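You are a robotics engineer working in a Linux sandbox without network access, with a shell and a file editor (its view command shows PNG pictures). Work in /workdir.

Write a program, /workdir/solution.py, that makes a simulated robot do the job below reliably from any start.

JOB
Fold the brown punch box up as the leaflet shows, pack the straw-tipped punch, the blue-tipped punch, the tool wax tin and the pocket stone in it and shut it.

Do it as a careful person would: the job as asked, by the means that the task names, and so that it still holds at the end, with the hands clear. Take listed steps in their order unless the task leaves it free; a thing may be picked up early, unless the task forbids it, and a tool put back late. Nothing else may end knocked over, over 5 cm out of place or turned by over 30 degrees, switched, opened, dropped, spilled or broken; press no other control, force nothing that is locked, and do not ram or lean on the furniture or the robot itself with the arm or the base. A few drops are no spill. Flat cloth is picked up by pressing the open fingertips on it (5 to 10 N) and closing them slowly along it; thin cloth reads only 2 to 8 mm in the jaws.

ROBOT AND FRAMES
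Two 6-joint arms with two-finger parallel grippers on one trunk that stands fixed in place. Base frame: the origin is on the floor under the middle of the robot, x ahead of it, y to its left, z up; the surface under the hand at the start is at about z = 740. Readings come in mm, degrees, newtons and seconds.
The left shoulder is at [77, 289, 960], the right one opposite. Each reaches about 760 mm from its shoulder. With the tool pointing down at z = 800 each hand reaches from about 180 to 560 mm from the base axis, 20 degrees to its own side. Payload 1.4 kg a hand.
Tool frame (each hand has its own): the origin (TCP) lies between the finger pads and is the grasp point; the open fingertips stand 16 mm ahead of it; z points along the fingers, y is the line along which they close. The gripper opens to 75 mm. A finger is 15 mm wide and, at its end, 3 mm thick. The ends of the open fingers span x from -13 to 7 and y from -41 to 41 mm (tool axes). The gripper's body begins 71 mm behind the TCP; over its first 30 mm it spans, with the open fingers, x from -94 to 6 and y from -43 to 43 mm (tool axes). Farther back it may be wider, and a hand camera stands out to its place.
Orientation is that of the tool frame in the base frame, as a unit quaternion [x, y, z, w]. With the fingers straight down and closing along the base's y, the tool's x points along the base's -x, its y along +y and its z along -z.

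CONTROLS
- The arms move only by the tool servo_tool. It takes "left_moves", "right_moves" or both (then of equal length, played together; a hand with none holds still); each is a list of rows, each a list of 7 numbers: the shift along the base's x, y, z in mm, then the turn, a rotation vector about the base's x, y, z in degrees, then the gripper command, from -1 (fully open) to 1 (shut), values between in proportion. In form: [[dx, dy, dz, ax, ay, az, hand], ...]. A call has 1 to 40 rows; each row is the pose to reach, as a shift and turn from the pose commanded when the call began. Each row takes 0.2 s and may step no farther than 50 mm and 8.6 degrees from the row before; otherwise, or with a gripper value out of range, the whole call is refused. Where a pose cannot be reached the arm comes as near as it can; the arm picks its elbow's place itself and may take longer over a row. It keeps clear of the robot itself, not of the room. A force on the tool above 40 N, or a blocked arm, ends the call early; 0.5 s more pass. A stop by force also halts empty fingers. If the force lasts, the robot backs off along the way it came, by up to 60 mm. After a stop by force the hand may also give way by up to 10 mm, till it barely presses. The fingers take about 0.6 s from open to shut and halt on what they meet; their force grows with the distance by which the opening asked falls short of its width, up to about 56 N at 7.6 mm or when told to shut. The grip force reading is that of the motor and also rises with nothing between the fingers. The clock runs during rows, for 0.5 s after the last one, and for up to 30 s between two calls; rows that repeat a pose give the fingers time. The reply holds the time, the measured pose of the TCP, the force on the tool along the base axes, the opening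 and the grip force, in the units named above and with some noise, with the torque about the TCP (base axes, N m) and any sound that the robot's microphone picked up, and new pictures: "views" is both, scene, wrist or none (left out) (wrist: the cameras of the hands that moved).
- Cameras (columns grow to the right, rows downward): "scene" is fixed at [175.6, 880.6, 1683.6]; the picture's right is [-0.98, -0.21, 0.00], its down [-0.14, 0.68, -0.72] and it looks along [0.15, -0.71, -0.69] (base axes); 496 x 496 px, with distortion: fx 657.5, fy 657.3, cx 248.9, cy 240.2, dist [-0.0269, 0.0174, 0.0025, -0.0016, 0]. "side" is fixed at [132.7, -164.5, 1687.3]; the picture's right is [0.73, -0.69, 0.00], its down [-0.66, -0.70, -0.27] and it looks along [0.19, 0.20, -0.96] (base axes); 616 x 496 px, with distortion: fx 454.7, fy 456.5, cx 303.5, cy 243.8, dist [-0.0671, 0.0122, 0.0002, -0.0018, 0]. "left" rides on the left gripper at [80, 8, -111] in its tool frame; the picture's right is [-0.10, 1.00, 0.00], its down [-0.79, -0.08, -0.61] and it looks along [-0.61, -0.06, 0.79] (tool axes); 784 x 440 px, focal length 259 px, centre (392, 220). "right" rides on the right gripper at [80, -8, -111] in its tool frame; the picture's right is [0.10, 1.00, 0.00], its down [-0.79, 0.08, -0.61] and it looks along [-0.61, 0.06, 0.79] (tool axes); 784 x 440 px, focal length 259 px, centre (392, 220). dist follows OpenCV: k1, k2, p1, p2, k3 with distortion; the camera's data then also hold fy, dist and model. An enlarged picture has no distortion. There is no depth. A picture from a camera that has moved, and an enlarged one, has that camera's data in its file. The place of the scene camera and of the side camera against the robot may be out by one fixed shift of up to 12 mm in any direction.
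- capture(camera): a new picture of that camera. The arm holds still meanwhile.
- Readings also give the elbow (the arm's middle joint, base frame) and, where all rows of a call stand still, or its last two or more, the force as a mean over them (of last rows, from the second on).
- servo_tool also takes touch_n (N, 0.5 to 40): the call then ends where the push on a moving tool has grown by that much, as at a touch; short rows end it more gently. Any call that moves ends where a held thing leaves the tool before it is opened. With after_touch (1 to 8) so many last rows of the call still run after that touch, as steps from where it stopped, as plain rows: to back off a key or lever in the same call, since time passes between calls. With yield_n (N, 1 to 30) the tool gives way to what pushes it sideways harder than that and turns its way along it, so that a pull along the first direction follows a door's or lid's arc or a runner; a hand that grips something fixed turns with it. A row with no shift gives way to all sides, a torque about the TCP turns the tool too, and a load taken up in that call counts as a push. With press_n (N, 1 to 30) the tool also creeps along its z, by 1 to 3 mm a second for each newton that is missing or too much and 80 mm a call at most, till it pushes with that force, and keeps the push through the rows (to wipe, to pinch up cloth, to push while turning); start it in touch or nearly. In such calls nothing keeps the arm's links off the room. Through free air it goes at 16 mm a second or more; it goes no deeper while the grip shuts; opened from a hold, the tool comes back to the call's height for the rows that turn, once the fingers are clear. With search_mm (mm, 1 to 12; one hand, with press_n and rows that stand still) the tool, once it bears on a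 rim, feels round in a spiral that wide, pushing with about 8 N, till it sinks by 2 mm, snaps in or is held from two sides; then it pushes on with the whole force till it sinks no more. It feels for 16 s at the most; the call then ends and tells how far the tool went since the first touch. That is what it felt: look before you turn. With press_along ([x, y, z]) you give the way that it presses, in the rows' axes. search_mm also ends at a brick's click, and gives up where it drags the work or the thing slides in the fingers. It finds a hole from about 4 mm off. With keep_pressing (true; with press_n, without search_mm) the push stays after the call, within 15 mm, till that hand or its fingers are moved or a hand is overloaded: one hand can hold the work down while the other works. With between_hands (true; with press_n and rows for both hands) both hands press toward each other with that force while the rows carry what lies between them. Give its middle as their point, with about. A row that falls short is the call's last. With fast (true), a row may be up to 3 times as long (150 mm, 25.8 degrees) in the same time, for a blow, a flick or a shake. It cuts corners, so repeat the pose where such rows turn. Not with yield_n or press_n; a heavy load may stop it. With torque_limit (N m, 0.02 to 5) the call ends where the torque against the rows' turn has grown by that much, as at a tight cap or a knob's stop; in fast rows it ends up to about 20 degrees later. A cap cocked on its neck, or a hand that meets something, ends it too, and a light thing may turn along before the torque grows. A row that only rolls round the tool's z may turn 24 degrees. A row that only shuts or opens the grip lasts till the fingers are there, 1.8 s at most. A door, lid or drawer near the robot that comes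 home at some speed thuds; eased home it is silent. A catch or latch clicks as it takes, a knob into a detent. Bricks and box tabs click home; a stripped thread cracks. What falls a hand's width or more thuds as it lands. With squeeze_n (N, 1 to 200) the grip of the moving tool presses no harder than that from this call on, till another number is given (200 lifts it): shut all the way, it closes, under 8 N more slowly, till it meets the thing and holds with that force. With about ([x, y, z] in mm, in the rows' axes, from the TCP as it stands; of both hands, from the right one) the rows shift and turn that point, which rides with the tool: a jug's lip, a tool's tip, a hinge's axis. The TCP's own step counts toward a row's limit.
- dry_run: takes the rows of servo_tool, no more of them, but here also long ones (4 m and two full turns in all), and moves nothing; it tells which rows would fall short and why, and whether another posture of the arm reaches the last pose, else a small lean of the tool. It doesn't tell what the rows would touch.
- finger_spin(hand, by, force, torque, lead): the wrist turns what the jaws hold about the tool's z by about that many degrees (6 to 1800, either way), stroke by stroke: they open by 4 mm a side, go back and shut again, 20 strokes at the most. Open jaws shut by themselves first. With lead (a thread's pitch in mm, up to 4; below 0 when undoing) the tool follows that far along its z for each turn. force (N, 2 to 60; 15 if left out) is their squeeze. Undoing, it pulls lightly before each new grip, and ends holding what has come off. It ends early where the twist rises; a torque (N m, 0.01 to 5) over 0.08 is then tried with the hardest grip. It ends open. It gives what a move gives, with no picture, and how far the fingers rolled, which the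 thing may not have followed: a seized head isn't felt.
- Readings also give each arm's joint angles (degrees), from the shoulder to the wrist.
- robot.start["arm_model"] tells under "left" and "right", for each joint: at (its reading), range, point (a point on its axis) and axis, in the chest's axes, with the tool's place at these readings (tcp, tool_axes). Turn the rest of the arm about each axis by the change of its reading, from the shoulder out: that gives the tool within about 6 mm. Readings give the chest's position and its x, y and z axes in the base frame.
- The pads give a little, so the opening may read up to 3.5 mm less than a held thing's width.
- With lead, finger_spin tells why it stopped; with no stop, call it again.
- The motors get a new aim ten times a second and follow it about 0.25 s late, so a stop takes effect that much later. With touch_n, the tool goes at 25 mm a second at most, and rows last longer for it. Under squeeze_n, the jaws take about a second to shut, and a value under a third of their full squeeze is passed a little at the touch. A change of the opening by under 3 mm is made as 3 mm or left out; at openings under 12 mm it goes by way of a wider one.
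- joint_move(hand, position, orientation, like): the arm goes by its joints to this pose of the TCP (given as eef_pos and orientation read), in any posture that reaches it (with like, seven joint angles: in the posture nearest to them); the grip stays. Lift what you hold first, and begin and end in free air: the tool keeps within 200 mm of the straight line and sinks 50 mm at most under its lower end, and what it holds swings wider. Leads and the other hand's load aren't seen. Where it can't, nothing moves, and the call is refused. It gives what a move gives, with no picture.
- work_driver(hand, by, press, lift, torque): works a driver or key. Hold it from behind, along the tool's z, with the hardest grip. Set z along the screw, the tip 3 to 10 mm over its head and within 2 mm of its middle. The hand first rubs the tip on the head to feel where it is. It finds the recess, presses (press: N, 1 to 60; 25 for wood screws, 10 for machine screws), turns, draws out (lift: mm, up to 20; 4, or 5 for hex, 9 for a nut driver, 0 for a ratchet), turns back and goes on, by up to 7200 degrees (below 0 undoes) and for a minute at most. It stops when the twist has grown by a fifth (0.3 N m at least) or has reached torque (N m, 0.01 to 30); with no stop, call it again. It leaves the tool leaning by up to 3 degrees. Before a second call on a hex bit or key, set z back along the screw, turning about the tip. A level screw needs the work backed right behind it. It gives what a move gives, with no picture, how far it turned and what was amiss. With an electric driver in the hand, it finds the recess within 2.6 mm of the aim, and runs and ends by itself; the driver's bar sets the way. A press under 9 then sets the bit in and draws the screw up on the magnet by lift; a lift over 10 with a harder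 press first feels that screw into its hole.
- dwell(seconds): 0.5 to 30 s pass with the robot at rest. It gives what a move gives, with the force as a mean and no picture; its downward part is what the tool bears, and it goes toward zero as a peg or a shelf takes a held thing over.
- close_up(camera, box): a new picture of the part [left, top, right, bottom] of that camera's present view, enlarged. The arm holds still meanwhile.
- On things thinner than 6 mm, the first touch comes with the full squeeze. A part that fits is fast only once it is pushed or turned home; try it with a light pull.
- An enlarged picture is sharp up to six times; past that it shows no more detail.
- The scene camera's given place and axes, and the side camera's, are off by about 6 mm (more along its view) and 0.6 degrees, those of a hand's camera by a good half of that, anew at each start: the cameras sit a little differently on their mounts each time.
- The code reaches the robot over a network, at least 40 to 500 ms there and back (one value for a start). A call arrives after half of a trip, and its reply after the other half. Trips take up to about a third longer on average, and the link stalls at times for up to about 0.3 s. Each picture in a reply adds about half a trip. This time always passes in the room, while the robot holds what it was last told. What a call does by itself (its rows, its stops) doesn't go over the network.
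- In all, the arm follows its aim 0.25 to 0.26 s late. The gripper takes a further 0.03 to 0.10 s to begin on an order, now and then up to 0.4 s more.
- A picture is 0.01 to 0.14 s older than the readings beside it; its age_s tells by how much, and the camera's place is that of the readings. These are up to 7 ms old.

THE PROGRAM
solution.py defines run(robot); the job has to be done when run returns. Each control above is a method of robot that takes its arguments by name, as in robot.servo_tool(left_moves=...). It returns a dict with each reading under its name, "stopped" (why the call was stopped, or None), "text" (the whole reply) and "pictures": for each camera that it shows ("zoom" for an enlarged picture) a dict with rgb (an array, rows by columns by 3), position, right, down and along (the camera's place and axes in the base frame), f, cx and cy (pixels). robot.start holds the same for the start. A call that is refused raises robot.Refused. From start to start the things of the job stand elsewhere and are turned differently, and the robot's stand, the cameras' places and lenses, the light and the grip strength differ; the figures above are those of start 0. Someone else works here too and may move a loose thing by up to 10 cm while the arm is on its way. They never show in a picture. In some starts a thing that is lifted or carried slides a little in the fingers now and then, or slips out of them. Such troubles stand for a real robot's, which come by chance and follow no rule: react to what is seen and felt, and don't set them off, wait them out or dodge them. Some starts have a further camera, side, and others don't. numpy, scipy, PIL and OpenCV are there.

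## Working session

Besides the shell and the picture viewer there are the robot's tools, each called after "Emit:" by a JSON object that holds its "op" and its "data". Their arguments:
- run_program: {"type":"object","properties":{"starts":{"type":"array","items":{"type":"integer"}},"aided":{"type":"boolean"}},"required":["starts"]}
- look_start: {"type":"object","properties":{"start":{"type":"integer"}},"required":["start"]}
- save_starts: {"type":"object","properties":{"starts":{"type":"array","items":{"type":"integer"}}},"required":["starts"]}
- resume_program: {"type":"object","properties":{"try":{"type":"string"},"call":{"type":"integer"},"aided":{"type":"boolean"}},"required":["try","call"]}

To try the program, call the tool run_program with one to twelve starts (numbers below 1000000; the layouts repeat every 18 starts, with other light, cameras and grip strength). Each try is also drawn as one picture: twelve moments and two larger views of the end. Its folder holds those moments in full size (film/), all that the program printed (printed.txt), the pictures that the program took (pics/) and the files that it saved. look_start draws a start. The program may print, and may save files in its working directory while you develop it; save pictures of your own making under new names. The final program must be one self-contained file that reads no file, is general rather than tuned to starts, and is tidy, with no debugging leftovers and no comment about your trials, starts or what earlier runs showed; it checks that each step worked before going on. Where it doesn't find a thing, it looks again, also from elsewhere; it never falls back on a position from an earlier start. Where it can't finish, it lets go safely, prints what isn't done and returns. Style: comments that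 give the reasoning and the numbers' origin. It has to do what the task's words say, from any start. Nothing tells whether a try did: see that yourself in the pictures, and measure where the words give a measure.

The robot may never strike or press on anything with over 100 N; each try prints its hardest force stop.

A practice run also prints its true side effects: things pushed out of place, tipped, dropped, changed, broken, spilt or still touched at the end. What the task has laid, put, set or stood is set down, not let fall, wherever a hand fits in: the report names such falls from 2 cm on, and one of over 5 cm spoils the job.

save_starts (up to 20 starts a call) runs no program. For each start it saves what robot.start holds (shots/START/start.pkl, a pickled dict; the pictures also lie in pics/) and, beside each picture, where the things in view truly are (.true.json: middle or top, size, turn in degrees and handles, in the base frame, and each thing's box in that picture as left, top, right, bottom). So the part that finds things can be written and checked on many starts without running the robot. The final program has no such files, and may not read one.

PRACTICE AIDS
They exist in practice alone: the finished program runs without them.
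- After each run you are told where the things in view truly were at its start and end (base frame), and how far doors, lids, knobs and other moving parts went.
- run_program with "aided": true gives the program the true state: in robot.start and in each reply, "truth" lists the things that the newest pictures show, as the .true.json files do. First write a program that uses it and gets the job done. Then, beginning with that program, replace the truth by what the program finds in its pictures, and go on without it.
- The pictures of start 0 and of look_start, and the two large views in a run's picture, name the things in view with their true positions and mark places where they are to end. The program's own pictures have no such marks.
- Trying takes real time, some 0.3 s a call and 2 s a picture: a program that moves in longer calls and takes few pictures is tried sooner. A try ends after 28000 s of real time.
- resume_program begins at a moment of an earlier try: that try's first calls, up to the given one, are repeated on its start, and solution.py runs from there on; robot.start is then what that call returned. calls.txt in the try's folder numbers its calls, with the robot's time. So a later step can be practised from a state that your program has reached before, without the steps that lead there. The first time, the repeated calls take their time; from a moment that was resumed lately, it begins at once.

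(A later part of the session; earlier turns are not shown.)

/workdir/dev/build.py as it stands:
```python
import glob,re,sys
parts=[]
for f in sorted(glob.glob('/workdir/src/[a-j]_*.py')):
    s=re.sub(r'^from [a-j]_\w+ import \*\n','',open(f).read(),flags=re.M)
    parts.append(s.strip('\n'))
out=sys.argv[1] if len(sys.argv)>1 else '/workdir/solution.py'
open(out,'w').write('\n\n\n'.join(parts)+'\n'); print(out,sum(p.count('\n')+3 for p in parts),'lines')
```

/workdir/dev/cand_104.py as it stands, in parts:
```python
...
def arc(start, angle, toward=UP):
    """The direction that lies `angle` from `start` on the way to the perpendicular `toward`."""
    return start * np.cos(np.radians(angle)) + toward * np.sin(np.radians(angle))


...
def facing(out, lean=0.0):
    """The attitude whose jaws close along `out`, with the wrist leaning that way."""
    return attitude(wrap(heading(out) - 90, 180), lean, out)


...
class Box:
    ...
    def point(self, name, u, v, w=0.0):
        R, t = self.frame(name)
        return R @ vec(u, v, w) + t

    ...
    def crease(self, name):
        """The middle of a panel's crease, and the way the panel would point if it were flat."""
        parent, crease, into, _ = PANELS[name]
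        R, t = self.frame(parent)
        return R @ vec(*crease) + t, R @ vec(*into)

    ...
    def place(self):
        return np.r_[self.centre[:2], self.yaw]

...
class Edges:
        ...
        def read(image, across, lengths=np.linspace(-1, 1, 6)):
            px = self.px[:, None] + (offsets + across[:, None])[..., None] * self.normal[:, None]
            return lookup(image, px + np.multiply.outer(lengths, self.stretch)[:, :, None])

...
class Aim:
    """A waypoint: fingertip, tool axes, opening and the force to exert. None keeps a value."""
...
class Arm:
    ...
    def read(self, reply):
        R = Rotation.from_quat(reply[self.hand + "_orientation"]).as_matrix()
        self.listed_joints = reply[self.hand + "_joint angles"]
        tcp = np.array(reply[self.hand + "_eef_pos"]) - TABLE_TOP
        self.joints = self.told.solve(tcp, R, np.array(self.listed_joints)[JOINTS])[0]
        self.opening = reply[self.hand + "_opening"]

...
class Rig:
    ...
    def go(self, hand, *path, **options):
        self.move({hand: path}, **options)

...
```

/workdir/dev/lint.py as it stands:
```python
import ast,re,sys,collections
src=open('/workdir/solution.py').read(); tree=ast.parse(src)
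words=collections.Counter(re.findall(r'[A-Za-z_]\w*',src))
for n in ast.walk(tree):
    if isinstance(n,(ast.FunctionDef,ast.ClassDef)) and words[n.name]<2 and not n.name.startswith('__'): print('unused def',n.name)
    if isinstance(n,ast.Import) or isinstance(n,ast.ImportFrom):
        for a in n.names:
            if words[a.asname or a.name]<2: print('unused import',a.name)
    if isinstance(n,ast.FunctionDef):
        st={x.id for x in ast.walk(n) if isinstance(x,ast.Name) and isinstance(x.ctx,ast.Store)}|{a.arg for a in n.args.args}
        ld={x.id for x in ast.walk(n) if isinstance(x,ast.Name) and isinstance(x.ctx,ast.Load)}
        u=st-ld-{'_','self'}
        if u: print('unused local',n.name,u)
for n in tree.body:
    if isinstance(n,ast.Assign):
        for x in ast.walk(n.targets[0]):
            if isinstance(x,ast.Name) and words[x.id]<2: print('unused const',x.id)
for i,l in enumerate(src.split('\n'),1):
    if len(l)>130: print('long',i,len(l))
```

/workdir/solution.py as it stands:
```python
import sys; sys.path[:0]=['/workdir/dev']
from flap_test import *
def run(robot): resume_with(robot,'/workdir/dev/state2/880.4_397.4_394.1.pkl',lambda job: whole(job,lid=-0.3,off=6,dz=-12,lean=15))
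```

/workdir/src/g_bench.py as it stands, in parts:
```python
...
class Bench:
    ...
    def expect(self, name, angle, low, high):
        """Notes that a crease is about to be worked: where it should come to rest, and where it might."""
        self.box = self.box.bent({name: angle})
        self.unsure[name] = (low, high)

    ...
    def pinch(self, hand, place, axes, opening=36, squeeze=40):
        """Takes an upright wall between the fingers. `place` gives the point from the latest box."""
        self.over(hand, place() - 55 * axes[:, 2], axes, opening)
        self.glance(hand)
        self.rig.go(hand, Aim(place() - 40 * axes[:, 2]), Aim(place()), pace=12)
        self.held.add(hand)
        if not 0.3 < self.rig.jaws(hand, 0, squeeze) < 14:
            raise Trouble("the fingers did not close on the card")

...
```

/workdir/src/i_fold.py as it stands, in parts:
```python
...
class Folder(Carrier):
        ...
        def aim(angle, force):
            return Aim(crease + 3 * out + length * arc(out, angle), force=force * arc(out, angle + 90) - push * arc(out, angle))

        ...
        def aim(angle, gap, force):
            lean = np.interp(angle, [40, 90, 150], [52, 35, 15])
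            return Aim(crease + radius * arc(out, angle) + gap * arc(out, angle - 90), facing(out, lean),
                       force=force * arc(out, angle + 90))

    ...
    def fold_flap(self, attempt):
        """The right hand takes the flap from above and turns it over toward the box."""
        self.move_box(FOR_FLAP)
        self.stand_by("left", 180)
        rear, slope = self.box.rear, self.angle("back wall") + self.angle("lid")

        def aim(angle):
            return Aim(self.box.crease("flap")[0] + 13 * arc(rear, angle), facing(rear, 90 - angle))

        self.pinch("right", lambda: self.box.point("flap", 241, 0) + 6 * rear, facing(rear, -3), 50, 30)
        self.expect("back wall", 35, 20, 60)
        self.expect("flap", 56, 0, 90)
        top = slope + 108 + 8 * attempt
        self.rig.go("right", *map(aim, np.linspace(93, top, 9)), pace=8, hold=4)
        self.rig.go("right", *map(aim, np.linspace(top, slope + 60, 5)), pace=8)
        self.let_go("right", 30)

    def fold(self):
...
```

```bash
cd /workdir && python3 - <<'E'
s=open('src/i_fold.py').read()
old=s[s.index('        def aim(angle):\n            return Aim(self.box.crease("flap")[0] + 13'):s.index('        self.rig.go("right", *map(aim, np.linspace(top, slope + 60, 5)), pace=8)')]
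new='''        def aim(angle):
            return Aim(self.box.crease("flap")[0] + 8 * arc(rear, angle), facing(rear, 90 - angle))

        # Jaws that meet the flap nearly edge on squeeze it out. So the fingers go down almost to the
        # crease and stand 40 degrees off the card, as far as the arm's reach allows.
        first, top = np.clip(slope + 40, 75, 93), slope + 108 + 8 * attempt
        self.pinch("right", lambda: self.box.point("flap", 231, 0) + 14 * rear, aim(first).axes, 50, 30)
        self.expect("back wall", 35, 20, 60)
        self.expect("flap", 56, 0, 90)
        self.rig.go("right", *map(aim, np.linspace(first, top, 10)), pace=8, hold=4)
'''
open('src/i_fold.py','w').write(s.replace(old,new))
s=open('src/g_bench.py').read()
s=s.replace("Aim(place() - 40 * axes[:, 2]), Aim(place()), pace=12)","Aim(place() - 40 * axes[:, 2], axes), Aim(place()), pace=12)")
open('src/g_bench.py','w').write(s)
E
python3 dev/build.py && python3 dev/lint.py; diff dev/cand_104.py solution.py; cp solution.py dev/cand_125.py
```

```text
/workdir/solution.py 1994 lines
unused def run
unused local lock_front {'attempt'}
unused local raise_back {'attempt'}
unused local shut_lid {'attempt'}
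unused local shift {'attempt'}
1225c1225
<         self.rig.go(hand, Aim(place() - 40 * axes[:, 2]), Aim(place()), pace=12)
---
>         self.rig.go(hand, Aim(place() - 40 * axes[:, 2], axes), Aim(place()), pace=12)
1858c1858
<             return Aim(self.box.crease("flap")[0] + 13 * arc(rear, angle), facing(rear, 90 - angle))
---
>             return Aim(self.box.crease("flap")[0] + 8 * arc(rear, angle), facing(rear, 90 - angle))
1860c1860,1863
<         self.pinch("right", lambda: self.box.point("flap", 241, 0) + 6 * rear, facing(rear, -3), 50, 30)
---
>         # Jaws that meet the flap nearly edge on squeeze it out. So the fingers go down almost to the
>         # crease and stand 40 degrees off the card, as far as the arm's reach allows.
>         first, top = np.clip(slope + 40, 75, 93), slope + 108 + 8 * attempt
>         self.pinch("right", lambda: self.box.point("flap", 231, 0) + 14 * rear, aim(first).axes, 50, 30)
1863,1864c1866
<         top = slope + 108 + 8 * attempt
<         self.rig.go("right", *map(aim, np.linspace(93, top, 9)), pace=8, hold=4)
---
>         self.rig.go("right", *map(aim, np.linspace(first, top, 10)), pace=8, hold=4)
```

Emit:
{"op": "run_program", "data": {"starts": [84,85,86,87,88,89,90,91,92,93,94,95]}}

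```text
start 84: the program ran to its end; ended at 1070 s after 585 calls; force stops 0; side effects: none; picture: runs/125_start84/film.png
truly, at the start (base frame, mm): brown punch box middle [435.0, 44.0, 741.0], turned -120.0 degrees; straw-tipped punch middle [377.0, 244.0, 749.0], turned -98.0 degrees; brown punch box inside top [437.0, 44.0, 743.0], turned -120.0 degrees; blue-tipped punch middle [513.0, 215.0, 748.0], turned -127.0 degrees; tool wax tin middle [560.0, -234.0, 749.0], turned -25.0 degrees; pocket stone middle [476.0, -237.0, 748.0], turned 93.0 degrees; brown punch box left front ear middle [408.0, 175.0, 741.0], turned to -0.0 degrees (shut 90.0, open 0.0); brown punch box inner wall middle [316.0, 114.0, 741.0], turned to 0.0 degrees (shut 90.0, open 0.0); brown punch box wall top middle [338.0, 101.0, 741.0], turned to -0.0 degrees (shut 90.0, open 0.0); brown punch box front wall middle [360.0, 88.0, 741.0], turned to -0.0 degrees (shut 90.0, open 0.0); brown punch box left side middle [485.0, 130.0, 741.0], turned to -0.0 degrees (shut 90.0, open 0.0); brown punch box right front ear middle [308.0, 4.0, 741.0], turned to -0.0 degrees (shut 90.0, open 0.0); brown punch box right side middle [386.0, -41.0, 741.0], turned to -0.0 degrees (shut 90.0, open 0.0); brown punch box left back ear middle [560.0, 87.0, 741.0], turned to 0.0 degrees (shut 90.0, open 0.0); brown punch box back wall middle [510.0, 1.0, 741.0], turned to -0.0 degrees (shut 90.0, open 0.0); brown punch box right back ear middle [460.0, -84.0, 741.0], turned to 0.0 degrees (shut 90.0, open 0.0)
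truly, at the end (base frame, mm): brown punch box middle [395.0, -50.0, 741.0], turned -1.0 degrees; straw-tipped punch middle [392.0, -2.0, 752.0], turned 175.0 degrees; brown punch box inside top [395.0, -48.0, 743.0], turned -1.0 degrees; blue-tipped punch middle [397.0, -27.0, 751.0], turned -11.0 degrees; tool wax tin middle [356.0, -67.0, 752.0], turned 34.0 degrees; pocket stone middle [418.0, -77.0, 751.0], turned -180.0 degrees; brown punch box wall top middle [394.0, -111.0, 787.0], turned to 81.3 degrees (shut 90.0, open 0.0); brown punch box front wall middle [394.0, -114.0, 764.0], turned to 89.4 degrees (shut 90.0, open 0.0); brown punch box inner wall middle [394.0, -107.0, 765.0], turned to 97.7 degrees (shut 90.0, open 0.0); brown punch box lid flap middle [394.0, -102.0, 762.0], turned to 83.7 degrees (shut 90.0, open 0.0); brown punch box right front ear middle [442.0, -111.0, 764.0], turned to 89.6 degrees (shut 90.0, open 0.0); brown punch box left front ear middle [346.0, -110.0, 764.0], turned to 89.6 degrees (shut 90.0, open 0.0); brown punch box back wall middle [396.0, 16.0, 764.0], turned to 87.4 degrees (shut 90.0, open 0.0); brown punch box lid middle [395.0, -42.0, 783.0], turned to 95.8 degrees (shut 90.0, open 0.0); brown punch box left back ear middle [345.0, 12.0, 764.0], turned to 89.4 degrees (shut 90.0, open 0.0); brown punch box right back ear middle [447.0, 11.0, 764.0], turned to 89.4 degrees (shut 90.0, open 0.0)
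truly, parts that move: brown punch box left front ear turns from 90 (shut) to 0 (open) degrees: -0 at the start, -72.8 to 145.5 on the way, 89.6 at the end; brown punch box inner wall turns from 90 (shut) to 0 (open) degrees: 0 at the start, 0 to 111.9 on the way, 97.7 at the end; brown punch box wall top turns from 90 (shut) to 0 (open) degrees: -0 at the start, -0 to 98.2 on the way, 81.3 at the end; brown punch box front wall turns from 90 (shut) to 0 (open) degrees: -0 at the start, -0 to 90.7 on the way, 89.4 at the end; brown punch box left side turns from 90 (shut) to 0 (open) degrees: -0 at the start, -0.1 to 159 on the way, 90.1 at the end; brown punch box right front ear turns from 90 (shut) to 0 (open) degrees: -0 at the start, -69.1 to 145.3 on the way, 89.6 at the end; brown punch box right side turns from 90 (shut) to 0 (open) degrees: -0 at the start, -0 to 157.9 on the way, 90.2 at the end; brown punch box left back ear turns from 90 (shut) to 0 (open) degrees: 0 at the start, -72.8 to 169.8 on the way, 89.4 at the end
The box is folded, packed and shut.

start 85: the program ran to its end; ended at 1098 s after 613 calls; force stops 0; side effects: none; picture: runs/125_start85/film.png
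truly, at the start (base frame, mm): brown punch box middle [360.0, -50.0, 741.0], turned -93.0 degrees; straw-tipped punch middle [471.0, 128.0, 749.0], turned -31.0 degrees; brown punch box inside top [361.0, -50.0, 743.0], turned -93.0 degrees; blue-tipped punch middle [395.0, 243.0, 748.0], turned -146.0 degrees; tool wax tin middle [406.0, -231.0, 749.0], turned -53.0 degrees; pocket stone middle [499.0, -212.0, 748.0], turned -100.0 degrees; brown punch box left front ear middle [276.0, 54.0, 741.0], turned to -0.0 degrees (shut 90.0, open 0.0); brown punch box left side middle [365.0, 49.0, 741.0], turned to -0.0 degrees (shut 90.0, open 0.0); brown punch box right side middle [354.0, -149.0, 741.0], turned to -0.0 degrees (shut 90.0, open 0.0); brown punch box left back ear middle [451.0, 44.0, 741.0], turned to 0.0 degrees (shut 90.0, open 0.0); brown punch box front wall middle [273.0, -45.0, 741.0], turned to -0.0 degrees (shut 90.0, open 0.0); brown punch box right front ear middle [265.0, -144.0, 741.0], turned to -0.0 degrees (shut 90.0, open 0.0); brown punch box wall top middle [247.0, -44.0, 741.0], turned to -0.0 degrees (shut 90.0, open 0.0); brown punch box right back ear middle [440.0, -154.0, 741.0], turned to 0.0 degrees (shut 90.0, open 0.0); brown punch box inner wall middle [222.0, -42.0, 741.0], turned to -0.0 degrees (shut 90.0, open 0.0); brown punch box back wall middle [446.0, -55.0, 741.0], turned to -0.0 degrees (shut 90.0, open 0.0)
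truly, at the end (base frame, mm): brown punch box middle [387.0, -48.0, 741.0], turned -2.0 degrees; straw-tipped punch middle [387.0, 0.0, 752.0], turned 2.0 degrees; brown punch box inside top [387.0, -47.0, 743.0], turned -2.0 degrees; blue-tipped punch middle [386.0, -25.0, 751.0], turned 166.0 degrees; tool wax tin middle [347.0, -68.0, 752.0], turned 7.0 degrees; pocket stone middle [410.0, -77.0, 751.0], turned -1.0 degrees; brown punch box wall top middle [385.0, -109.0, 787.0], turned to 81.0 degrees (shut 90.0, open 0.0); brown punch box front wall middle [385.0, -113.0, 764.0], turned to 89.4 degrees (shut 90.0, open 0.0); brown punch box inner wall middle [385.0, -105.0, 765.0], turned to 98.0 degrees (shut 90.0, open 0.0); brown punch box lid flap middle [385.0, -101.0, 762.0], turned to 83.8 degrees (shut 90.0, open 0.0); brown punch box right front ear middle [433.0, -110.0, 764.0], turned to 89.6 degrees (shut 90.0, open 0.0); brown punch box left front ear middle [337.0, -108.0, 764.0], turned to 89.6 degrees (shut 90.0, open 0.0); brown punch box back wall middle [389.0, 17.0, 764.0], turned to 87.4 degrees (shut 90.0, open 0.0); brown punch box lid middle [387.0, -41.0, 783.0], turned to 95.8 degrees (shut 90.0, open 0.0); brown punch box left back ear middle [338.0, 14.0, 764.0], turned to 89.4 degrees (shut 90.0, open 0.0); brown punch box right back ear middle [439.0, 11.0, 764.0], turned to 89.4 degrees (shut 90.0, open 0.0)
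truly, parts that move: brown punch box left front ear turns from 90 (shut) to 0 (open) degrees: -0 at the start, -71.1 to 143.9 on the way, 89.6 at the end; brown punch box left side turns from 90 (shut) to 0 (open) degrees: -0 at the start, -0 to 158.5 on the way, 90.4 at the end; brown punch box right side turns from 90 (shut) to 0 (open) degrees: -0 at the start, -0 to 159.2 on the way, 90.4 at the end; brown punch box left back ear turns from 90 (shut) to 0 (open) degrees: 0 at the start, -71 to 170 on the way, 89.4 at the end; brown punch box front wall turns from 90 (shut) to 0 (open) degrees: -0 at the start, -0 to 90.7 on the way, 89.4 at the end; brown punch box right front ear turns from 90 (shut) to 0 (open) degrees: -0 at the start, -73.2 to 145.8 on the way, 89.6 at the end; brown punch box wall top turns from 90 (shut) to 0 (open) degrees: -0 at the start, -0 to 98.3 on the way, 81 at the end; brown punch box right back ear turns from 90 (shut) to 0 (open) degrees: 0 at the start, -73.2 to 160.7 on the way, 89.4 at the end
The box is folded, packed and shut.

start 86: the program ran to its end; ended at 1359 s after 617 calls; force stops 0; side effects: none; picture: runs/125_start86/film.png
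truly, at the start (base frame, mm): brown punch box middle [348.0, -24.0, 741.0], turned -81.0 degrees; straw-tipped punch middle [258.0, 225.0, 749.0], turned -104.0 degrees; brown punch box inside top [349.0, -24.0, 743.0], turned -81.0 degrees; blue-tipped punch middle [464.0, 286.0, 748.0], turned -177.0 degrees; tool wax tin middle [366.0, -336.0, 749.0], turned -104.0 degrees; pocket stone middle [438.0, -200.0, 748.0], turned -123.0 degrees; brown punch box left side middle [332.0, 74.0, 741.0], turned to -0.0 degrees (shut 90.0, open 0.0); brown punch box left front ear middle [244.0, 60.0, 741.0], turned to -0.0 degrees (shut 90.0, open 0.0); brown punch box left back ear middle [417.0, 87.0, 741.0], turned to 0.0 degrees (shut 90.0, open 0.0); brown punch box right side middle [363.0, -122.0, 741.0], turned to -0.0 degrees (shut 90.0, open 0.0); brown punch box right front ear middle [275.0, -136.0, 741.0], turned to -0.0 degrees (shut 90.0, open 0.0); brown punch box front wall middle [262.0, -37.0, 741.0], turned to -0.0 degrees (shut 90.0, open 0.0); brown punch box back wall middle [433.0, -10.0, 741.0], turned to -0.0 degrees (shut 90.0, open 0.0); brown punch box wall top middle [236.0, -41.0, 741.0], turned to -0.0 degrees (shut 90.0, open 0.0); brown punch box right back ear middle [448.0, -108.0, 741.0], turned to 0.0 degrees (shut 90.0, open 0.0); brown punch box inner wall middle [211.0, -45.0, 741.0], turned to 0.0 degrees (shut 90.0, open 0.0)
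truly, at the end (base frame, mm): brown punch box middle [397.0, -45.0, 741.0], turned 0.0 degrees; straw-tipped punch middle [400.0, 4.0, 752.0], turned 1.0 degrees; brown punch box inside top [397.0, -43.0, 743.0], turned 0.0 degrees; blue-tipped punch middle [395.0, -22.0, 751.0], turned 171.0 degrees; tool wax tin middle [358.0, -65.0, 752.0], turned -45.0 degrees; pocket stone middle [420.0, -74.0, 751.0], turned 0.0 degrees; brown punch box wall top middle [397.0, -106.0, 787.0], turned to 81.7 degrees (shut 90.0, open 0.0); brown punch box front wall middle [397.0, -109.0, 764.0], turned to 89.4 degrees (shut 90.0, open 0.0); brown punch box inner wall middle [397.0, -102.0, 765.0], turned to 97.3 degrees (shut 90.0, open 0.0); brown punch box lid flap middle [397.0, -97.0, 763.0], turned to 84.5 degrees (shut 90.0, open 0.0); brown punch box right front ear middle [445.0, -105.0, 764.0], turned to 89.6 degrees (shut 90.0, open 0.0); brown punch box left front ear middle [349.0, -106.0, 764.0], turned to 89.6 degrees (shut 90.0, open 0.0); brown punch box back wall middle [397.0, 21.0, 764.0], turned to 87.4 degrees (shut 90.0, open 0.0); brown punch box lid middle [397.0, -37.0, 784.0], turned to 95.1 degrees (shut 90.0, open 0.0); brown punch box left back ear middle [346.0, 16.0, 764.0], turned to 89.4 degrees (shut 90.0, open 0.0); brown punch box right side middle [473.0, -44.0, 764.0], turned to 89.9 degrees (shut 90.0, open 0.0)
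truly, parts that move: brown punch box left side turns from 90 (shut) to 0 (open) degrees: -0 at the start, -0 to 159.6 on the way, 89.9 at the end; brown punch box left front ear turns from 90 (shut) to 0 (open) degrees: -0 at the start, -74.8 to 148.6 on the way, 89.6 at the end; brown punch box left back ear turns from 90 (shut) to 0 (open) degrees: 0 at the start, -74.7 to 169.2 on the way, 89.4 at the end; brown punch box right side turns from 90 (shut) to 0 (open) degrees: -0 at the start, -0 to 153.4 on the way, 89.9 at the end; brown punch box right front ear turns from 90 (shut) to 0 (open) degrees: -0 at the start, -53.6 to 145.2 on the way, 89.6 at the end; brown punch box front wall turns from 90 (shut) to 0 (open) degrees: -0 at the start, -0.4 to 90.6 on the way, 89.4 at the end; brown punch box back wall turns from 90 (shut) to 0 (open) degrees: -0 at the start, -0.5 to 91.1 on the way, 87.4 at the end; brown punch box wall top turns from 90 (shut) to 0 (open) degrees: -0 at the start, -0 to 98.2 on the way, 81.7 at the end
The box is folded, packed and shut.

start 87: the program ran to its end; ended at 1031 s after 538 calls; force stops 0; side effects: none; picture: runs/125_start87/film.png
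truly, at the start (base frame, mm): brown punch box middle [301.0, -8.0, 741.0], turned -71.0 degrees; straw-tipped punch middle [444.0, 206.0, 749.0], turned -34.0 degrees; brown punch box inside top [303.0, -7.0, 743.0], turned -71.0 degrees; blue-tipped punch middle [329.0, 235.0, 748.0], turned -35.0 degrees; tool wax tin middle [246.0, -263.0, 749.0], turned 73.0 degrees; pocket stone middle [592.0, -139.0, 748.0], turned 175.0 degrees; brown punch box right side middle [334.0, -101.0, 741.0], turned to -0.0 degrees (shut 90.0, open 0.0); brown punch box right front ear middle [250.0, -131.0, 741.0], turned to -0.0 degrees (shut 90.0, open 0.0); brown punch box left back ear middle [349.0, 114.0, 741.0], turned to 0.0 degrees (shut 90.0, open 0.0); brown punch box right back ear middle [415.0, -72.0, 741.0], turned to 0.0 degrees (shut 90.0, open 0.0); brown punch box left side middle [268.0, 86.0, 741.0], turned to -0.0 degrees (shut 90.0, open 0.0); brown punch box front wall middle [219.0, -37.0, 741.0], turned to -0.0 degrees (shut 90.0, open 0.0); brown punch box wall top middle [195.0, -45.0, 741.0], turned to -0.0 degrees (shut 90.0, open 0.0); brown punch box inner wall middle [171.0, -54.0, 741.0], turned to -0.0 degrees (shut 90.0, open 0.0); brown punch box back wall middle [383.0, 21.0, 741.0], turned to -0.0 degrees (shut 90.0, open 0.0); brown punch box left lid wing middle [433.0, 133.0, 741.0], turned to 0.0 degrees (shut 90.0, open 0.0)
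truly, at the end (base frame, mm): brown punch box middle [385.0, -48.0, 741.0], turned 0.0 degrees; straw-tipped punch middle [385.0, -1.0, 752.0], turned 0.0 degrees; brown punch box inside top [385.0, -46.0, 743.0], turned 0.0 degrees; blue-tipped punch middle [388.0, -28.0, 751.0], turned -10.0 degrees; tool wax tin middle [344.0, -67.0, 752.0], turned 161.0 degrees; pocket stone middle [410.0, -75.0, 751.0], turned 179.0 degrees; brown punch box wall top middle [385.0, -109.0, 787.0], turned to 83.2 degrees (shut 90.0, open 0.0); brown punch box front wall middle [385.0, -112.0, 764.0], turned to 89.4 degrees (shut 90.0, open 0.0); brown punch box inner wall middle [385.0, -105.0, 765.0], turned to 95.9 degrees (shut 90.0, open 0.0); brown punch box lid flap middle [385.0, -100.0, 763.0], turned to 84.2 degrees (shut 90.0, open 0.0); brown punch box right front ear middle [433.0, -109.0, 764.0], turned to 89.6 degrees (shut 90.0, open 0.0); brown punch box left front ear middle [337.0, -108.0, 764.0], turned to 89.6 degrees (shut 90.0, open 0.0); brown punch box back wall middle [386.0, 17.0, 764.0], turned to 87.3 degrees (shut 90.0, open 0.0); brown punch box lid middle [385.0, -41.0, 784.0], turned to 95.2 degrees (shut 90.0, open 0.0); brown punch box left back ear middle [335.0, 14.0, 764.0], turned to 89.4 degrees (shut 90.0, open 0.0); brown punch box right back ear middle [437.0, 13.0, 764.0], turned to 89.4 degrees (shut 90.0, open 0.0)
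truly, parts that move: brown punch box right side turns from 90 (shut) to 0 (open) degrees: -0 at the start, -0.1 to 158.5 on the way, 89.9 at the end; brown punch box right front ear turns from 90 (shut) to 0 (open) degrees: -0 at the start, -71.2 to 146.6 on the way, 89.6 at the end; brown punch box left back ear turns from 90 (shut) to 0 (open) degrees: 0 at the start, -75 to 163.4 on the way, 89.4 at the end; brown punch box right back ear turns from 90 (shut) to 0 (open) degrees: 0 at the start, -71.2 to 157.2 on the way, 89.4 at the end; brown punch box left side turns from 90 (shut) to 0 (open) degrees: -0 at the start, -0.1 to 159.7 on the way, 89.9 at the end; brown punch box front wall turns from 90 (shut) to 0 (open) degrees: -0 at the start, -0.3 to 90.6 on the way, 89.4 at the end; brown punch box wall top turns from 90 (shut) to 0 (open) degrees: -0 at the start, -0 to 98.1 on the way, 83.2 at the end; brown punch box inner wall turns from 90 (shut) to 0 (open) degrees: -0 at the start, -0 to 111.3 on the way, 95.9 at the end
The box is folded, packed and shut.

start 88: the program ran to its end; ended at 1332 s after 606 calls; force stops 0; side effects: none; picture: runs/125_start88/film.png
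truly, at the start (base frame, mm): brown punch box middle [371.0, 84.0, 741.0], turned -95.0 degrees; straw-tipped punch middle [403.0, 232.0, 749.0], turned 152.0 degrees; brown punch box inside top [373.0, 84.0, 743.0], turned -95.0 degrees; blue-tipped punch middle [270.0, 324.0, 748.0], turned -121.0 degrees; tool wax tin middle [257.0, -226.0, 749.0], turned 173.0 degrees; pocket stone middle [438.0, -207.0, 748.0], turned 178.0 degrees; brown punch box left side middle [380.0, 182.0, 741.0], turned to -0.0 degrees (shut 90.0, open 0.0); brown punch box left front ear middle [292.0, 190.0, 741.0], turned to -0.0 degrees (shut 90.0, open 0.0); brown punch box right side middle [362.0, -15.0, 741.0], turned to -0.0 degrees (shut 90.0, open 0.0); brown punch box right front ear middle [274.0, -7.0, 741.0], turned to -0.0 degrees (shut 90.0, open 0.0); brown punch box left back ear middle [466.0, 174.0, 741.0], turned to 0.0 degrees (shut 90.0, open 0.0); brown punch box right back ear middle [448.0, -23.0, 741.0], turned to 0.0 degrees (shut 90.0, open 0.0); brown punch box front wall middle [285.0, 92.0, 741.0], turned to -0.0 degrees (shut 90.0, open 0.0); brown punch box wall top middle [259.0, 94.0, 741.0], turned to -0.0 degrees (shut 90.0, open 0.0); brown punch box back wall middle [458.0, 76.0, 741.0], turned to -0.0 degrees (shut 90.0, open 0.0); brown punch box inner wall middle [234.0, 96.0, 741.0], turned to 0.0 degrees (shut 90.0, open 0.0)
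truly, at the end (base frame, mm): brown punch box middle [391.0, -54.0, 741.0], turned -2.0 degrees; straw-tipped punch middle [393.0, -8.0, 752.0], turned 177.0 degrees; brown punch box inside top [391.0, -53.0, 743.0], turned -2.0 degrees; blue-tipped punch middle [395.0, -35.0, 751.0], turned 171.0 degrees; tool wax tin middle [351.0, -77.0, 752.0], turned -129.0 degrees; brown punch box wall top middle [389.0, -115.0, 787.0], turned to 82.5 degrees (shut 90.0, open 0.0); brown punch box front wall middle [389.0, -119.0, 764.0], turned to 89.4 degrees (shut 90.0, open 0.0); brown punch box inner wall middle [389.0, -112.0, 765.0], turned to 96.5 degrees (shut 90.0, open 0.0); brown punch box right front ear middle [437.0, -117.0, 764.0], turned to 89.6 degrees (shut 90.0, open 0.0); brown punch box lid flap middle [389.0, -107.0, 762.0], turned to 83.7 degrees (shut 90.0, open 0.0); brown punch box left front ear middle [341.0, -113.0, 764.0], turned to 89.6 degrees (shut 90.0, open 0.0); brown punch box back wall middle [394.0, 11.0, 764.0], turned to 87.4 degrees (shut 90.0, open 0.0); brown punch box lid middle [392.0, -47.0, 783.0], turned to 95.8 degrees (shut 90.0, open 0.0); brown punch box left back ear middle [343.0, 8.0, 764.0], turned to 89.4 degrees (shut 90.0, open 0.0); brown punch box right back ear middle [445.0, 5.0, 764.0], turned to 89.4 degrees (shut 90.0, open 0.0); brown punch box right side middle [468.0, -57.0, 764.0], turned to 89.9 degrees (shut 90.0, open 0.0)
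truly, parts that move: brown punch box left side turns from 90 (shut) to 0 (open) degrees: -0 at the start, -0 to 158.5 on the way, 90.1 at the end; brown punch box left front ear turns from 90 (shut) to 0 (open) degrees: -0 at the start, -71.1 to 143.9 on the way, 89.6 at the end; brown punch box right side turns from 90 (shut) to 0 (open) degrees: -0 at the start, -0 to 158.9 on the way, 89.9 at the end; brown punch box right front ear turns from 90 (shut) to 0 (open) degrees: -0 at the start, -72.5 to 148.1 on the way, 89.6 at the end; brown punch box left back ear turns from 90 (shut) to 0 (open) degrees: 0 at the start, -71.1 to 172 on the way, 89.4 at the end; brown punch box right back ear turns from 90 (shut) to 0 (open) degrees: 0 at the start, -72.5 to 154 on the way, 89.4 at the end; brown punch box front wall turns from 90 (shut) to 0 (open) degrees: -0 at the start, -0 to 90.6 on the way, 89.4 at the end; brown punch box wall top turns from 90 (shut) to 0 (open) degrees: -0 at the start, -0 to 98.2 on the way, 82.5 at the end
The box is folded, packed and shut.

start 89: the program ran to its end; ended at 1399 s after 646 calls; force stops 0; side effects: none; picture: runs/125_start89/film.png
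truly, at the start (base frame, mm): brown punch box middle [391.0, 21.0, 741.0], turned 80.0 degrees; straw-tipped punch middle [244.0, 219.0, 749.0], turned -109.0 degrees; brown punch box inside top [389.0, 22.0, 743.0], turned 80.0 degrees; blue-tipped punch middle [487.0, 304.0, 748.0], turned -128.0 degrees; tool wax tin middle [250.0, -133.0, 749.0], turned -96.0 degrees; pocket stone middle [332.0, -217.0, 748.0], turned 40.0 degrees; brown punch box left back ear middle [289.0, -61.0, 741.0], turned to 0.0 degrees (shut 90.0, open 0.0); brown punch box left side middle [373.0, -76.0, 741.0], turned to -0.0 degrees (shut 90.0, open 0.0); brown punch box right back ear middle [323.0, 134.0, 741.0], turned to 0.0 degrees (shut 90.0, open 0.0); brown punch box right side middle [408.0, 119.0, 741.0], turned to -0.0 degrees (shut 90.0, open 0.0); brown punch box right lid wing middle [238.0, 138.0, 741.0], turned to 0.0 degrees (shut 90.0, open 0.0); brown punch box back wall middle [305.0, 36.0, 741.0], turned to -0.0 degrees (shut 90.0, open 0.0); brown punch box left lid wing middle [207.0, -36.0, 741.0], turned to 0.0 degrees (shut 90.0, open 0.0); brown punch box left front ear middle [461.0, -92.0, 741.0], turned to -0.0 degrees (shut 90.0, open 0.0); brown punch box lid middle [225.0, 51.0, 741.0], turned to -0.0 degrees (shut 90.0, open 0.0); brown punch box right front ear middle [496.0, 103.0, 741.0], turned to -0.0 degrees (shut 90.0, open 0.0)
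truly, at the end (base frame, mm): brown punch box middle [388.0, -41.0, 741.0], turned -1.0 degrees; straw-tipped punch middle [387.0, 6.0, 752.0], turned 180.0 degrees; brown punch box inside top [388.0, -40.0, 743.0], turned -1.0 degrees; blue-tipped punch middle [390.0, -20.0, 751.0], turned -15.0 degrees; tool wax tin middle [349.0, -59.0, 752.0], turned -37.0 degrees; pocket stone middle [411.0, -72.0, 751.0], turned 179.0 degrees; brown punch box wall top middle [387.0, -102.0, 787.0], turned to 81.8 degrees (shut 90.0, open 0.0); brown punch box front wall middle [387.0, -106.0, 764.0], turned to 89.4 degrees (shut 90.0, open 0.0); brown punch box inner wall middle [387.0, -99.0, 765.0], turned to 97.2 degrees (shut 90.0, open 0.0); brown punch box lid flap middle [387.0, -94.0, 762.0], turned to 83.9 degrees (shut 90.0, open 0.0); brown punch box left front ear middle [339.0, -101.0, 764.0], turned to 89.6 degrees (shut 90.0, open 0.0); brown punch box back wall middle [389.0, 24.0, 764.0], turned to 87.4 degrees (shut 90.0, open 0.0); brown punch box lid middle [388.0, -34.0, 783.0], turned to 95.7 degrees (shut 90.0, open 0.0); brown punch box left back ear middle [338.0, 20.0, 764.0], turned to 89.4 degrees (shut 90.0, open 0.0); brown punch box right side middle [465.0, -43.0, 764.0], turned to 89.8 degrees (shut 90.0, open 0.0); brown punch box right lid wing middle [460.0, -38.0, 766.0], turned to 89.2 degrees (shut 90.0, open 0.0)
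truly, parts that move: brown punch box left back ear turns from 90 (shut) to 0 (open) degrees: 0 at the start, -72.6 to 172 on the way, 89.4 at the end; brown punch box left side turns from 90 (shut) to 0 (open) degrees: -0 at the start, -0.1 to 159 on the way, 89.9 at the end; brown punch box right back ear turns from 90 (shut) to 0 (open) degrees: 0 at the start, -72.4 to 161 on the way, 89.4 at the end; brown punch box right side turns from 90 (shut) to 0 (open) degrees: -0 at the start, -0.1 to 158.9 on the way, 89.8 at the end; brown punch box right lid wing turns from 90 (shut) to 0 (open) degrees: 0 at the start, 0 to 160.2 on the way, 89.2 at the end; brown punch box back wall turns from 90 (shut) to 0 (open) degrees: -0 at the start, -0.4 to 91.2 on the way, 87.4 at the end; brown punch box left lid wing turns from 90 (shut) to 0 (open) degrees: 0 at the start, 0 to 161.2 on the way, 89.6 at the end; brown punch box left front ear turns from 90 (shut) to 0 (open) degrees: -0 at the start, -72.7 to 144.2 on the way, 89.6 at the end
The box is folded, packed and shut.

start 90: the program ran to its end; ended at 1060 s after 597 calls; force stops 0; side effects: none; picture: runs/125_start90/film.png
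truly, at the start (base frame, mm): brown punch box middle [345.0, -6.0, 741.0], turned -91.0 degrees; straw-tipped punch middle [439.0, 257.0, 749.0], turned 12.0 degrees; brown punch box inside top [347.0, -6.0, 743.0], turned -91.0 degrees; blue-tipped punch middle [305.0, 187.0, 748.0], turned -26.0 degrees; tool wax tin middle [515.0, -205.0, 749.0], turned 27.0 degrees; pocket stone middle [293.0, -249.0, 748.0], turned -133.0 degrees; brown punch box right side middle [344.0, -105.0, 741.0], turned to -0.0 degrees (shut 90.0, open 0.0); brown punch box right front ear middle [255.0, -104.0, 741.0], turned to -0.0 degrees (shut 90.0, open 0.0); brown punch box left side middle [347.0, 93.0, 741.0], turned to -0.0 degrees (shut 90.0, open 0.0); brown punch box left front ear middle [257.0, 94.0, 741.0], turned to -0.0 degrees (shut 90.0, open 0.0); brown punch box right back ear middle [430.0, -106.0, 741.0], turned to 0.0 degrees (shut 90.0, open 0.0); brown punch box front wall middle [259.0, -5.0, 741.0], turned to -0.0 degrees (shut 90.0, open 0.0); brown punch box left back ear middle [433.0, 92.0, 741.0], turned to 0.0 degrees (shut 90.0, open 0.0); brown punch box wall top middle [233.0, -5.0, 741.0], turned to -0.0 degrees (shut 90.0, open 0.0); brown punch box inner wall middle [207.0, -4.0, 741.0], turned to 0.0 degrees (shut 90.0, open 0.0); brown punch box back wall middle [432.0, -7.0, 741.0], turned to -0.0 degrees (shut 90.0, open 0.0)
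truly, at the end (base frame, mm): brown punch box middle [393.0, -48.0, 741.0], turned 0.0 degrees; brown punch box inside top [393.0, -46.0, 743.0], turned 0.0 degrees; blue-tipped punch middle [396.0, -25.0, 751.0], turned -10.0 degrees; pocket stone middle [417.0, -75.0, 751.0], turned 0.0 degrees; brown punch box wall top middle [392.0, -109.0, 787.0], turned to 81.8 degrees (shut 90.0, open 0.0); brown punch box front wall middle [392.0, -112.0, 764.0], turned to 89.4 degrees (shut 90.0, open 0.0); brown punch box inner wall middle [392.0, -105.0, 765.0], turned to 97.2 degrees (shut 90.0, open 0.0); brown punch box lid flap middle [392.0, -101.0, 763.0], turned to 84.5 degrees (shut 90.0, open 0.0); brown punch box right front ear middle [440.0, -109.0, 764.0], turned to 89.6 degrees (shut 90.0, open 0.0); brown punch box left front ear middle [345.0, -109.0, 764.0], turned to 89.6 degrees (shut 90.0, open 0.0); brown punch box back wall middle [393.0, 17.0, 764.0], turned to 87.3 degrees (shut 90.0, open 0.0); brown punch box lid middle [393.0, -41.0, 784.0], turned to 95.2 degrees (shut 90.0, open 0.0); brown punch box left back ear middle [342.0, 13.0, 764.0], turned to 89.4 degrees (shut 90.0, open 0.0); brown punch box right side middle [469.0, -48.0, 764.0], turned to 90.4 degrees (shut 90.0, open 0.0); brown punch box left side middle [316.0, -48.0, 764.0], turned to 90.5 degrees (shut 90.0, open 0.0); brown punch box left lid wing middle [320.0, -43.0, 767.0], turned to 87.8 degrees (shut 90.0, open 0.0)
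truly, parts that move: brown punch box right side turns from 90 (shut) to 0 (open) degrees: -0 at the start, -0 to 154.1 on the way, 90.4 at the end; brown punch box right front ear turns from 90 (shut) to 0 (open) degrees: -0 at the start, -56 to 145 on the way, 89.6 at the end; brown punch box left side turns from 90 (shut) to 0 (open) degrees: -0 at the start, -0 to 158.6 on the way, 90.5 at the end; brown punch box left front ear turns from 90 (shut) to 0 (open) degrees: -0 at the start, -71.5 to 145.5 on the way, 89.6 at the end; brown punch box right back ear turns from 90 (shut) to 0 (open) degrees: 0 at the start, -55.9 to 156.6 on the way, 89.4 at the end; brown punch box front wall turns from 90 (shut) to 0 (open) degrees: -0 at the start, -0 to 90.7 on the way, 89.4 at the end; brown punch box left back ear turns from 90 (shut) to 0 (open) degrees: 0 at the start, -71.5 to 166 on the way, 89.4 at the end; brown punch box wall top turns from 90 (shut) to 0 (open) degrees: -0 at the start, -0 to 98.3 on the way, 81.8 at the end
The box is folded, packed and shut.

start 91: the program ran to its end; ended at 1364 s after 661 calls; force stops 0; side effects: none; picture: runs/125_start91/film.png
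truly, at the start (base frame, mm): brown punch box middle [443.0, -48.0, 741.0], turned 121.0 degrees; straw-tipped punch middle [244.0, 222.0, 749.0], turned -102.0 degrees; brown punch box inside top [441.0, -49.0, 743.0], turned 121.0 degrees; blue-tipped punch middle [465.0, 229.0, 748.0], turned -28.0 degrees; tool wax tin middle [358.0, -374.0, 749.0], turned 83.0 degrees; pocket stone middle [450.0, -241.0, 748.0], turned -89.0 degrees; brown punch box right side middle [392.0, 37.0, 741.0], turned to -0.0 degrees (shut 90.0, open 0.0); brown punch box right back ear middle [318.0, -7.0, 741.0], turned to 0.0 degrees (shut 90.0, open 0.0); brown punch box right front ear middle [469.0, 82.0, 741.0], turned to -0.0 degrees (shut 90.0, open 0.0); brown punch box lid middle [298.0, -134.0, 741.0], turned to -0.0 degrees (shut 90.0, open 0.0); brown punch box lid flap middle [232.0, -174.0, 741.0], turned to 0.0 degrees (shut 90.0, open 0.0); brown punch box left lid wing middle [341.0, -212.0, 741.0], turned to 0.0 degrees (shut 90.0, open 0.0); brown punch box right lid wing middle [250.0, -60.0, 741.0], turned to 0.0 degrees (shut 90.0, open 0.0); brown punch box back wall middle [368.0, -93.0, 741.0], turned to -0.0 degrees (shut 90.0, open 0.0); brown punch box left back ear middle [419.0, -177.0, 741.0], turned to 0.0 degrees (shut 90.0, open 0.0); brown punch box front wall middle [517.0, -4.0, 741.0], turned to -0.0 degrees (shut 90.0, open 0.0)
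truly, at the end (base frame, mm): brown punch box middle [397.0, -52.0, 741.0], turned -2.0 degrees; straw-tipped punch middle [401.0, -5.0, 752.0], turned 172.0 degrees; brown punch box inside top [397.0, -50.0, 743.0], turned -2.0 degrees; blue-tipped punch middle [395.0, -29.0, 751.0], turned -15.0 degrees; tool wax tin middle [357.0, -71.0, 752.0], turned 141.0 degrees; pocket stone middle [422.0, -82.0, 751.0], turned -2.0 degrees; brown punch box wall top middle [395.0, -113.0, 787.0], turned to 83.8 degrees (shut 90.0, open 0.0); brown punch box front wall middle [395.0, -116.0, 764.0], turned to 89.4 degrees (shut 90.0, open 0.0); brown punch box inner wall middle [395.0, -109.0, 765.0], turned to 95.2 degrees (shut 90.0, open 0.0); brown punch box lid flap middle [395.0, -105.0, 762.0], turned to 84.1 degrees (shut 90.0, open 0.0); brown punch box right front ear middle [443.0, -115.0, 764.0], turned to 89.6 degrees (shut 90.0, open 0.0); brown punch box left front ear middle [347.0, -111.0, 764.0], turned to 89.6 degrees (shut 90.0, open 0.0); brown punch box back wall middle [399.0, 13.0, 764.0], turned to 87.4 degrees (shut 90.0, open 0.0); brown punch box lid middle [397.0, -45.0, 783.0], turned to 95.5 degrees (shut 90.0, open 0.0); brown punch box left back ear middle [348.0, 11.0, 764.0], turned to 89.4 degrees (shut 90.0, open 0.0); brown punch box right back ear middle [450.0, 7.0, 764.0], turned to 89.4 degrees (shut 90.0, open 0.0)
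truly, parts that move: brown punch box right side turns from 90 (shut) to 0 (open) degrees: -0 at the start, -0.1 to 158.1 on the way, 89.5 at the end; brown punch box right back ear turns from 90 (shut) to 0 (open) degrees: 0 at the start, -69.6 to 162.9 on the way, 89.4 at the end; brown punch box right front ear turns from 90 (shut) to 0 (open) degrees: -0 at the start, -69.6 to 145.6 on the way, 89.6 at the end; brown punch box lid turns from 90 (shut) to 0 (open) degrees: -0 at the start, -0 to 95.5 on the way, 95.5 at the end; brown punch box lid flap turns from 90 (shut) to 0 (open) degrees: 0 at the start, -16.3 to 124 on the way, 84.1 at the end; brown punch box left lid wing turns from 90 (shut) to 0 (open) degrees: 0 at the start, 0 to 158.4 on the way, 88.5 at the end; brown punch box right lid wing turns from 90 (shut) to 0 (open) degrees: 0 at the start, -0.5 to 160.1 on the way, 89 at the end; brown punch box back wall turns from 90 (shut) to 0 (open) degrees: -0 at the start, -0.6 to 91 on the way, 87.4 at the end
The box is folded, packed and shut.

start 92: the program ran to its end; ended at 1069 s after 565 calls; force stops 0; side effects: none; picture: runs/125_start92/film.png
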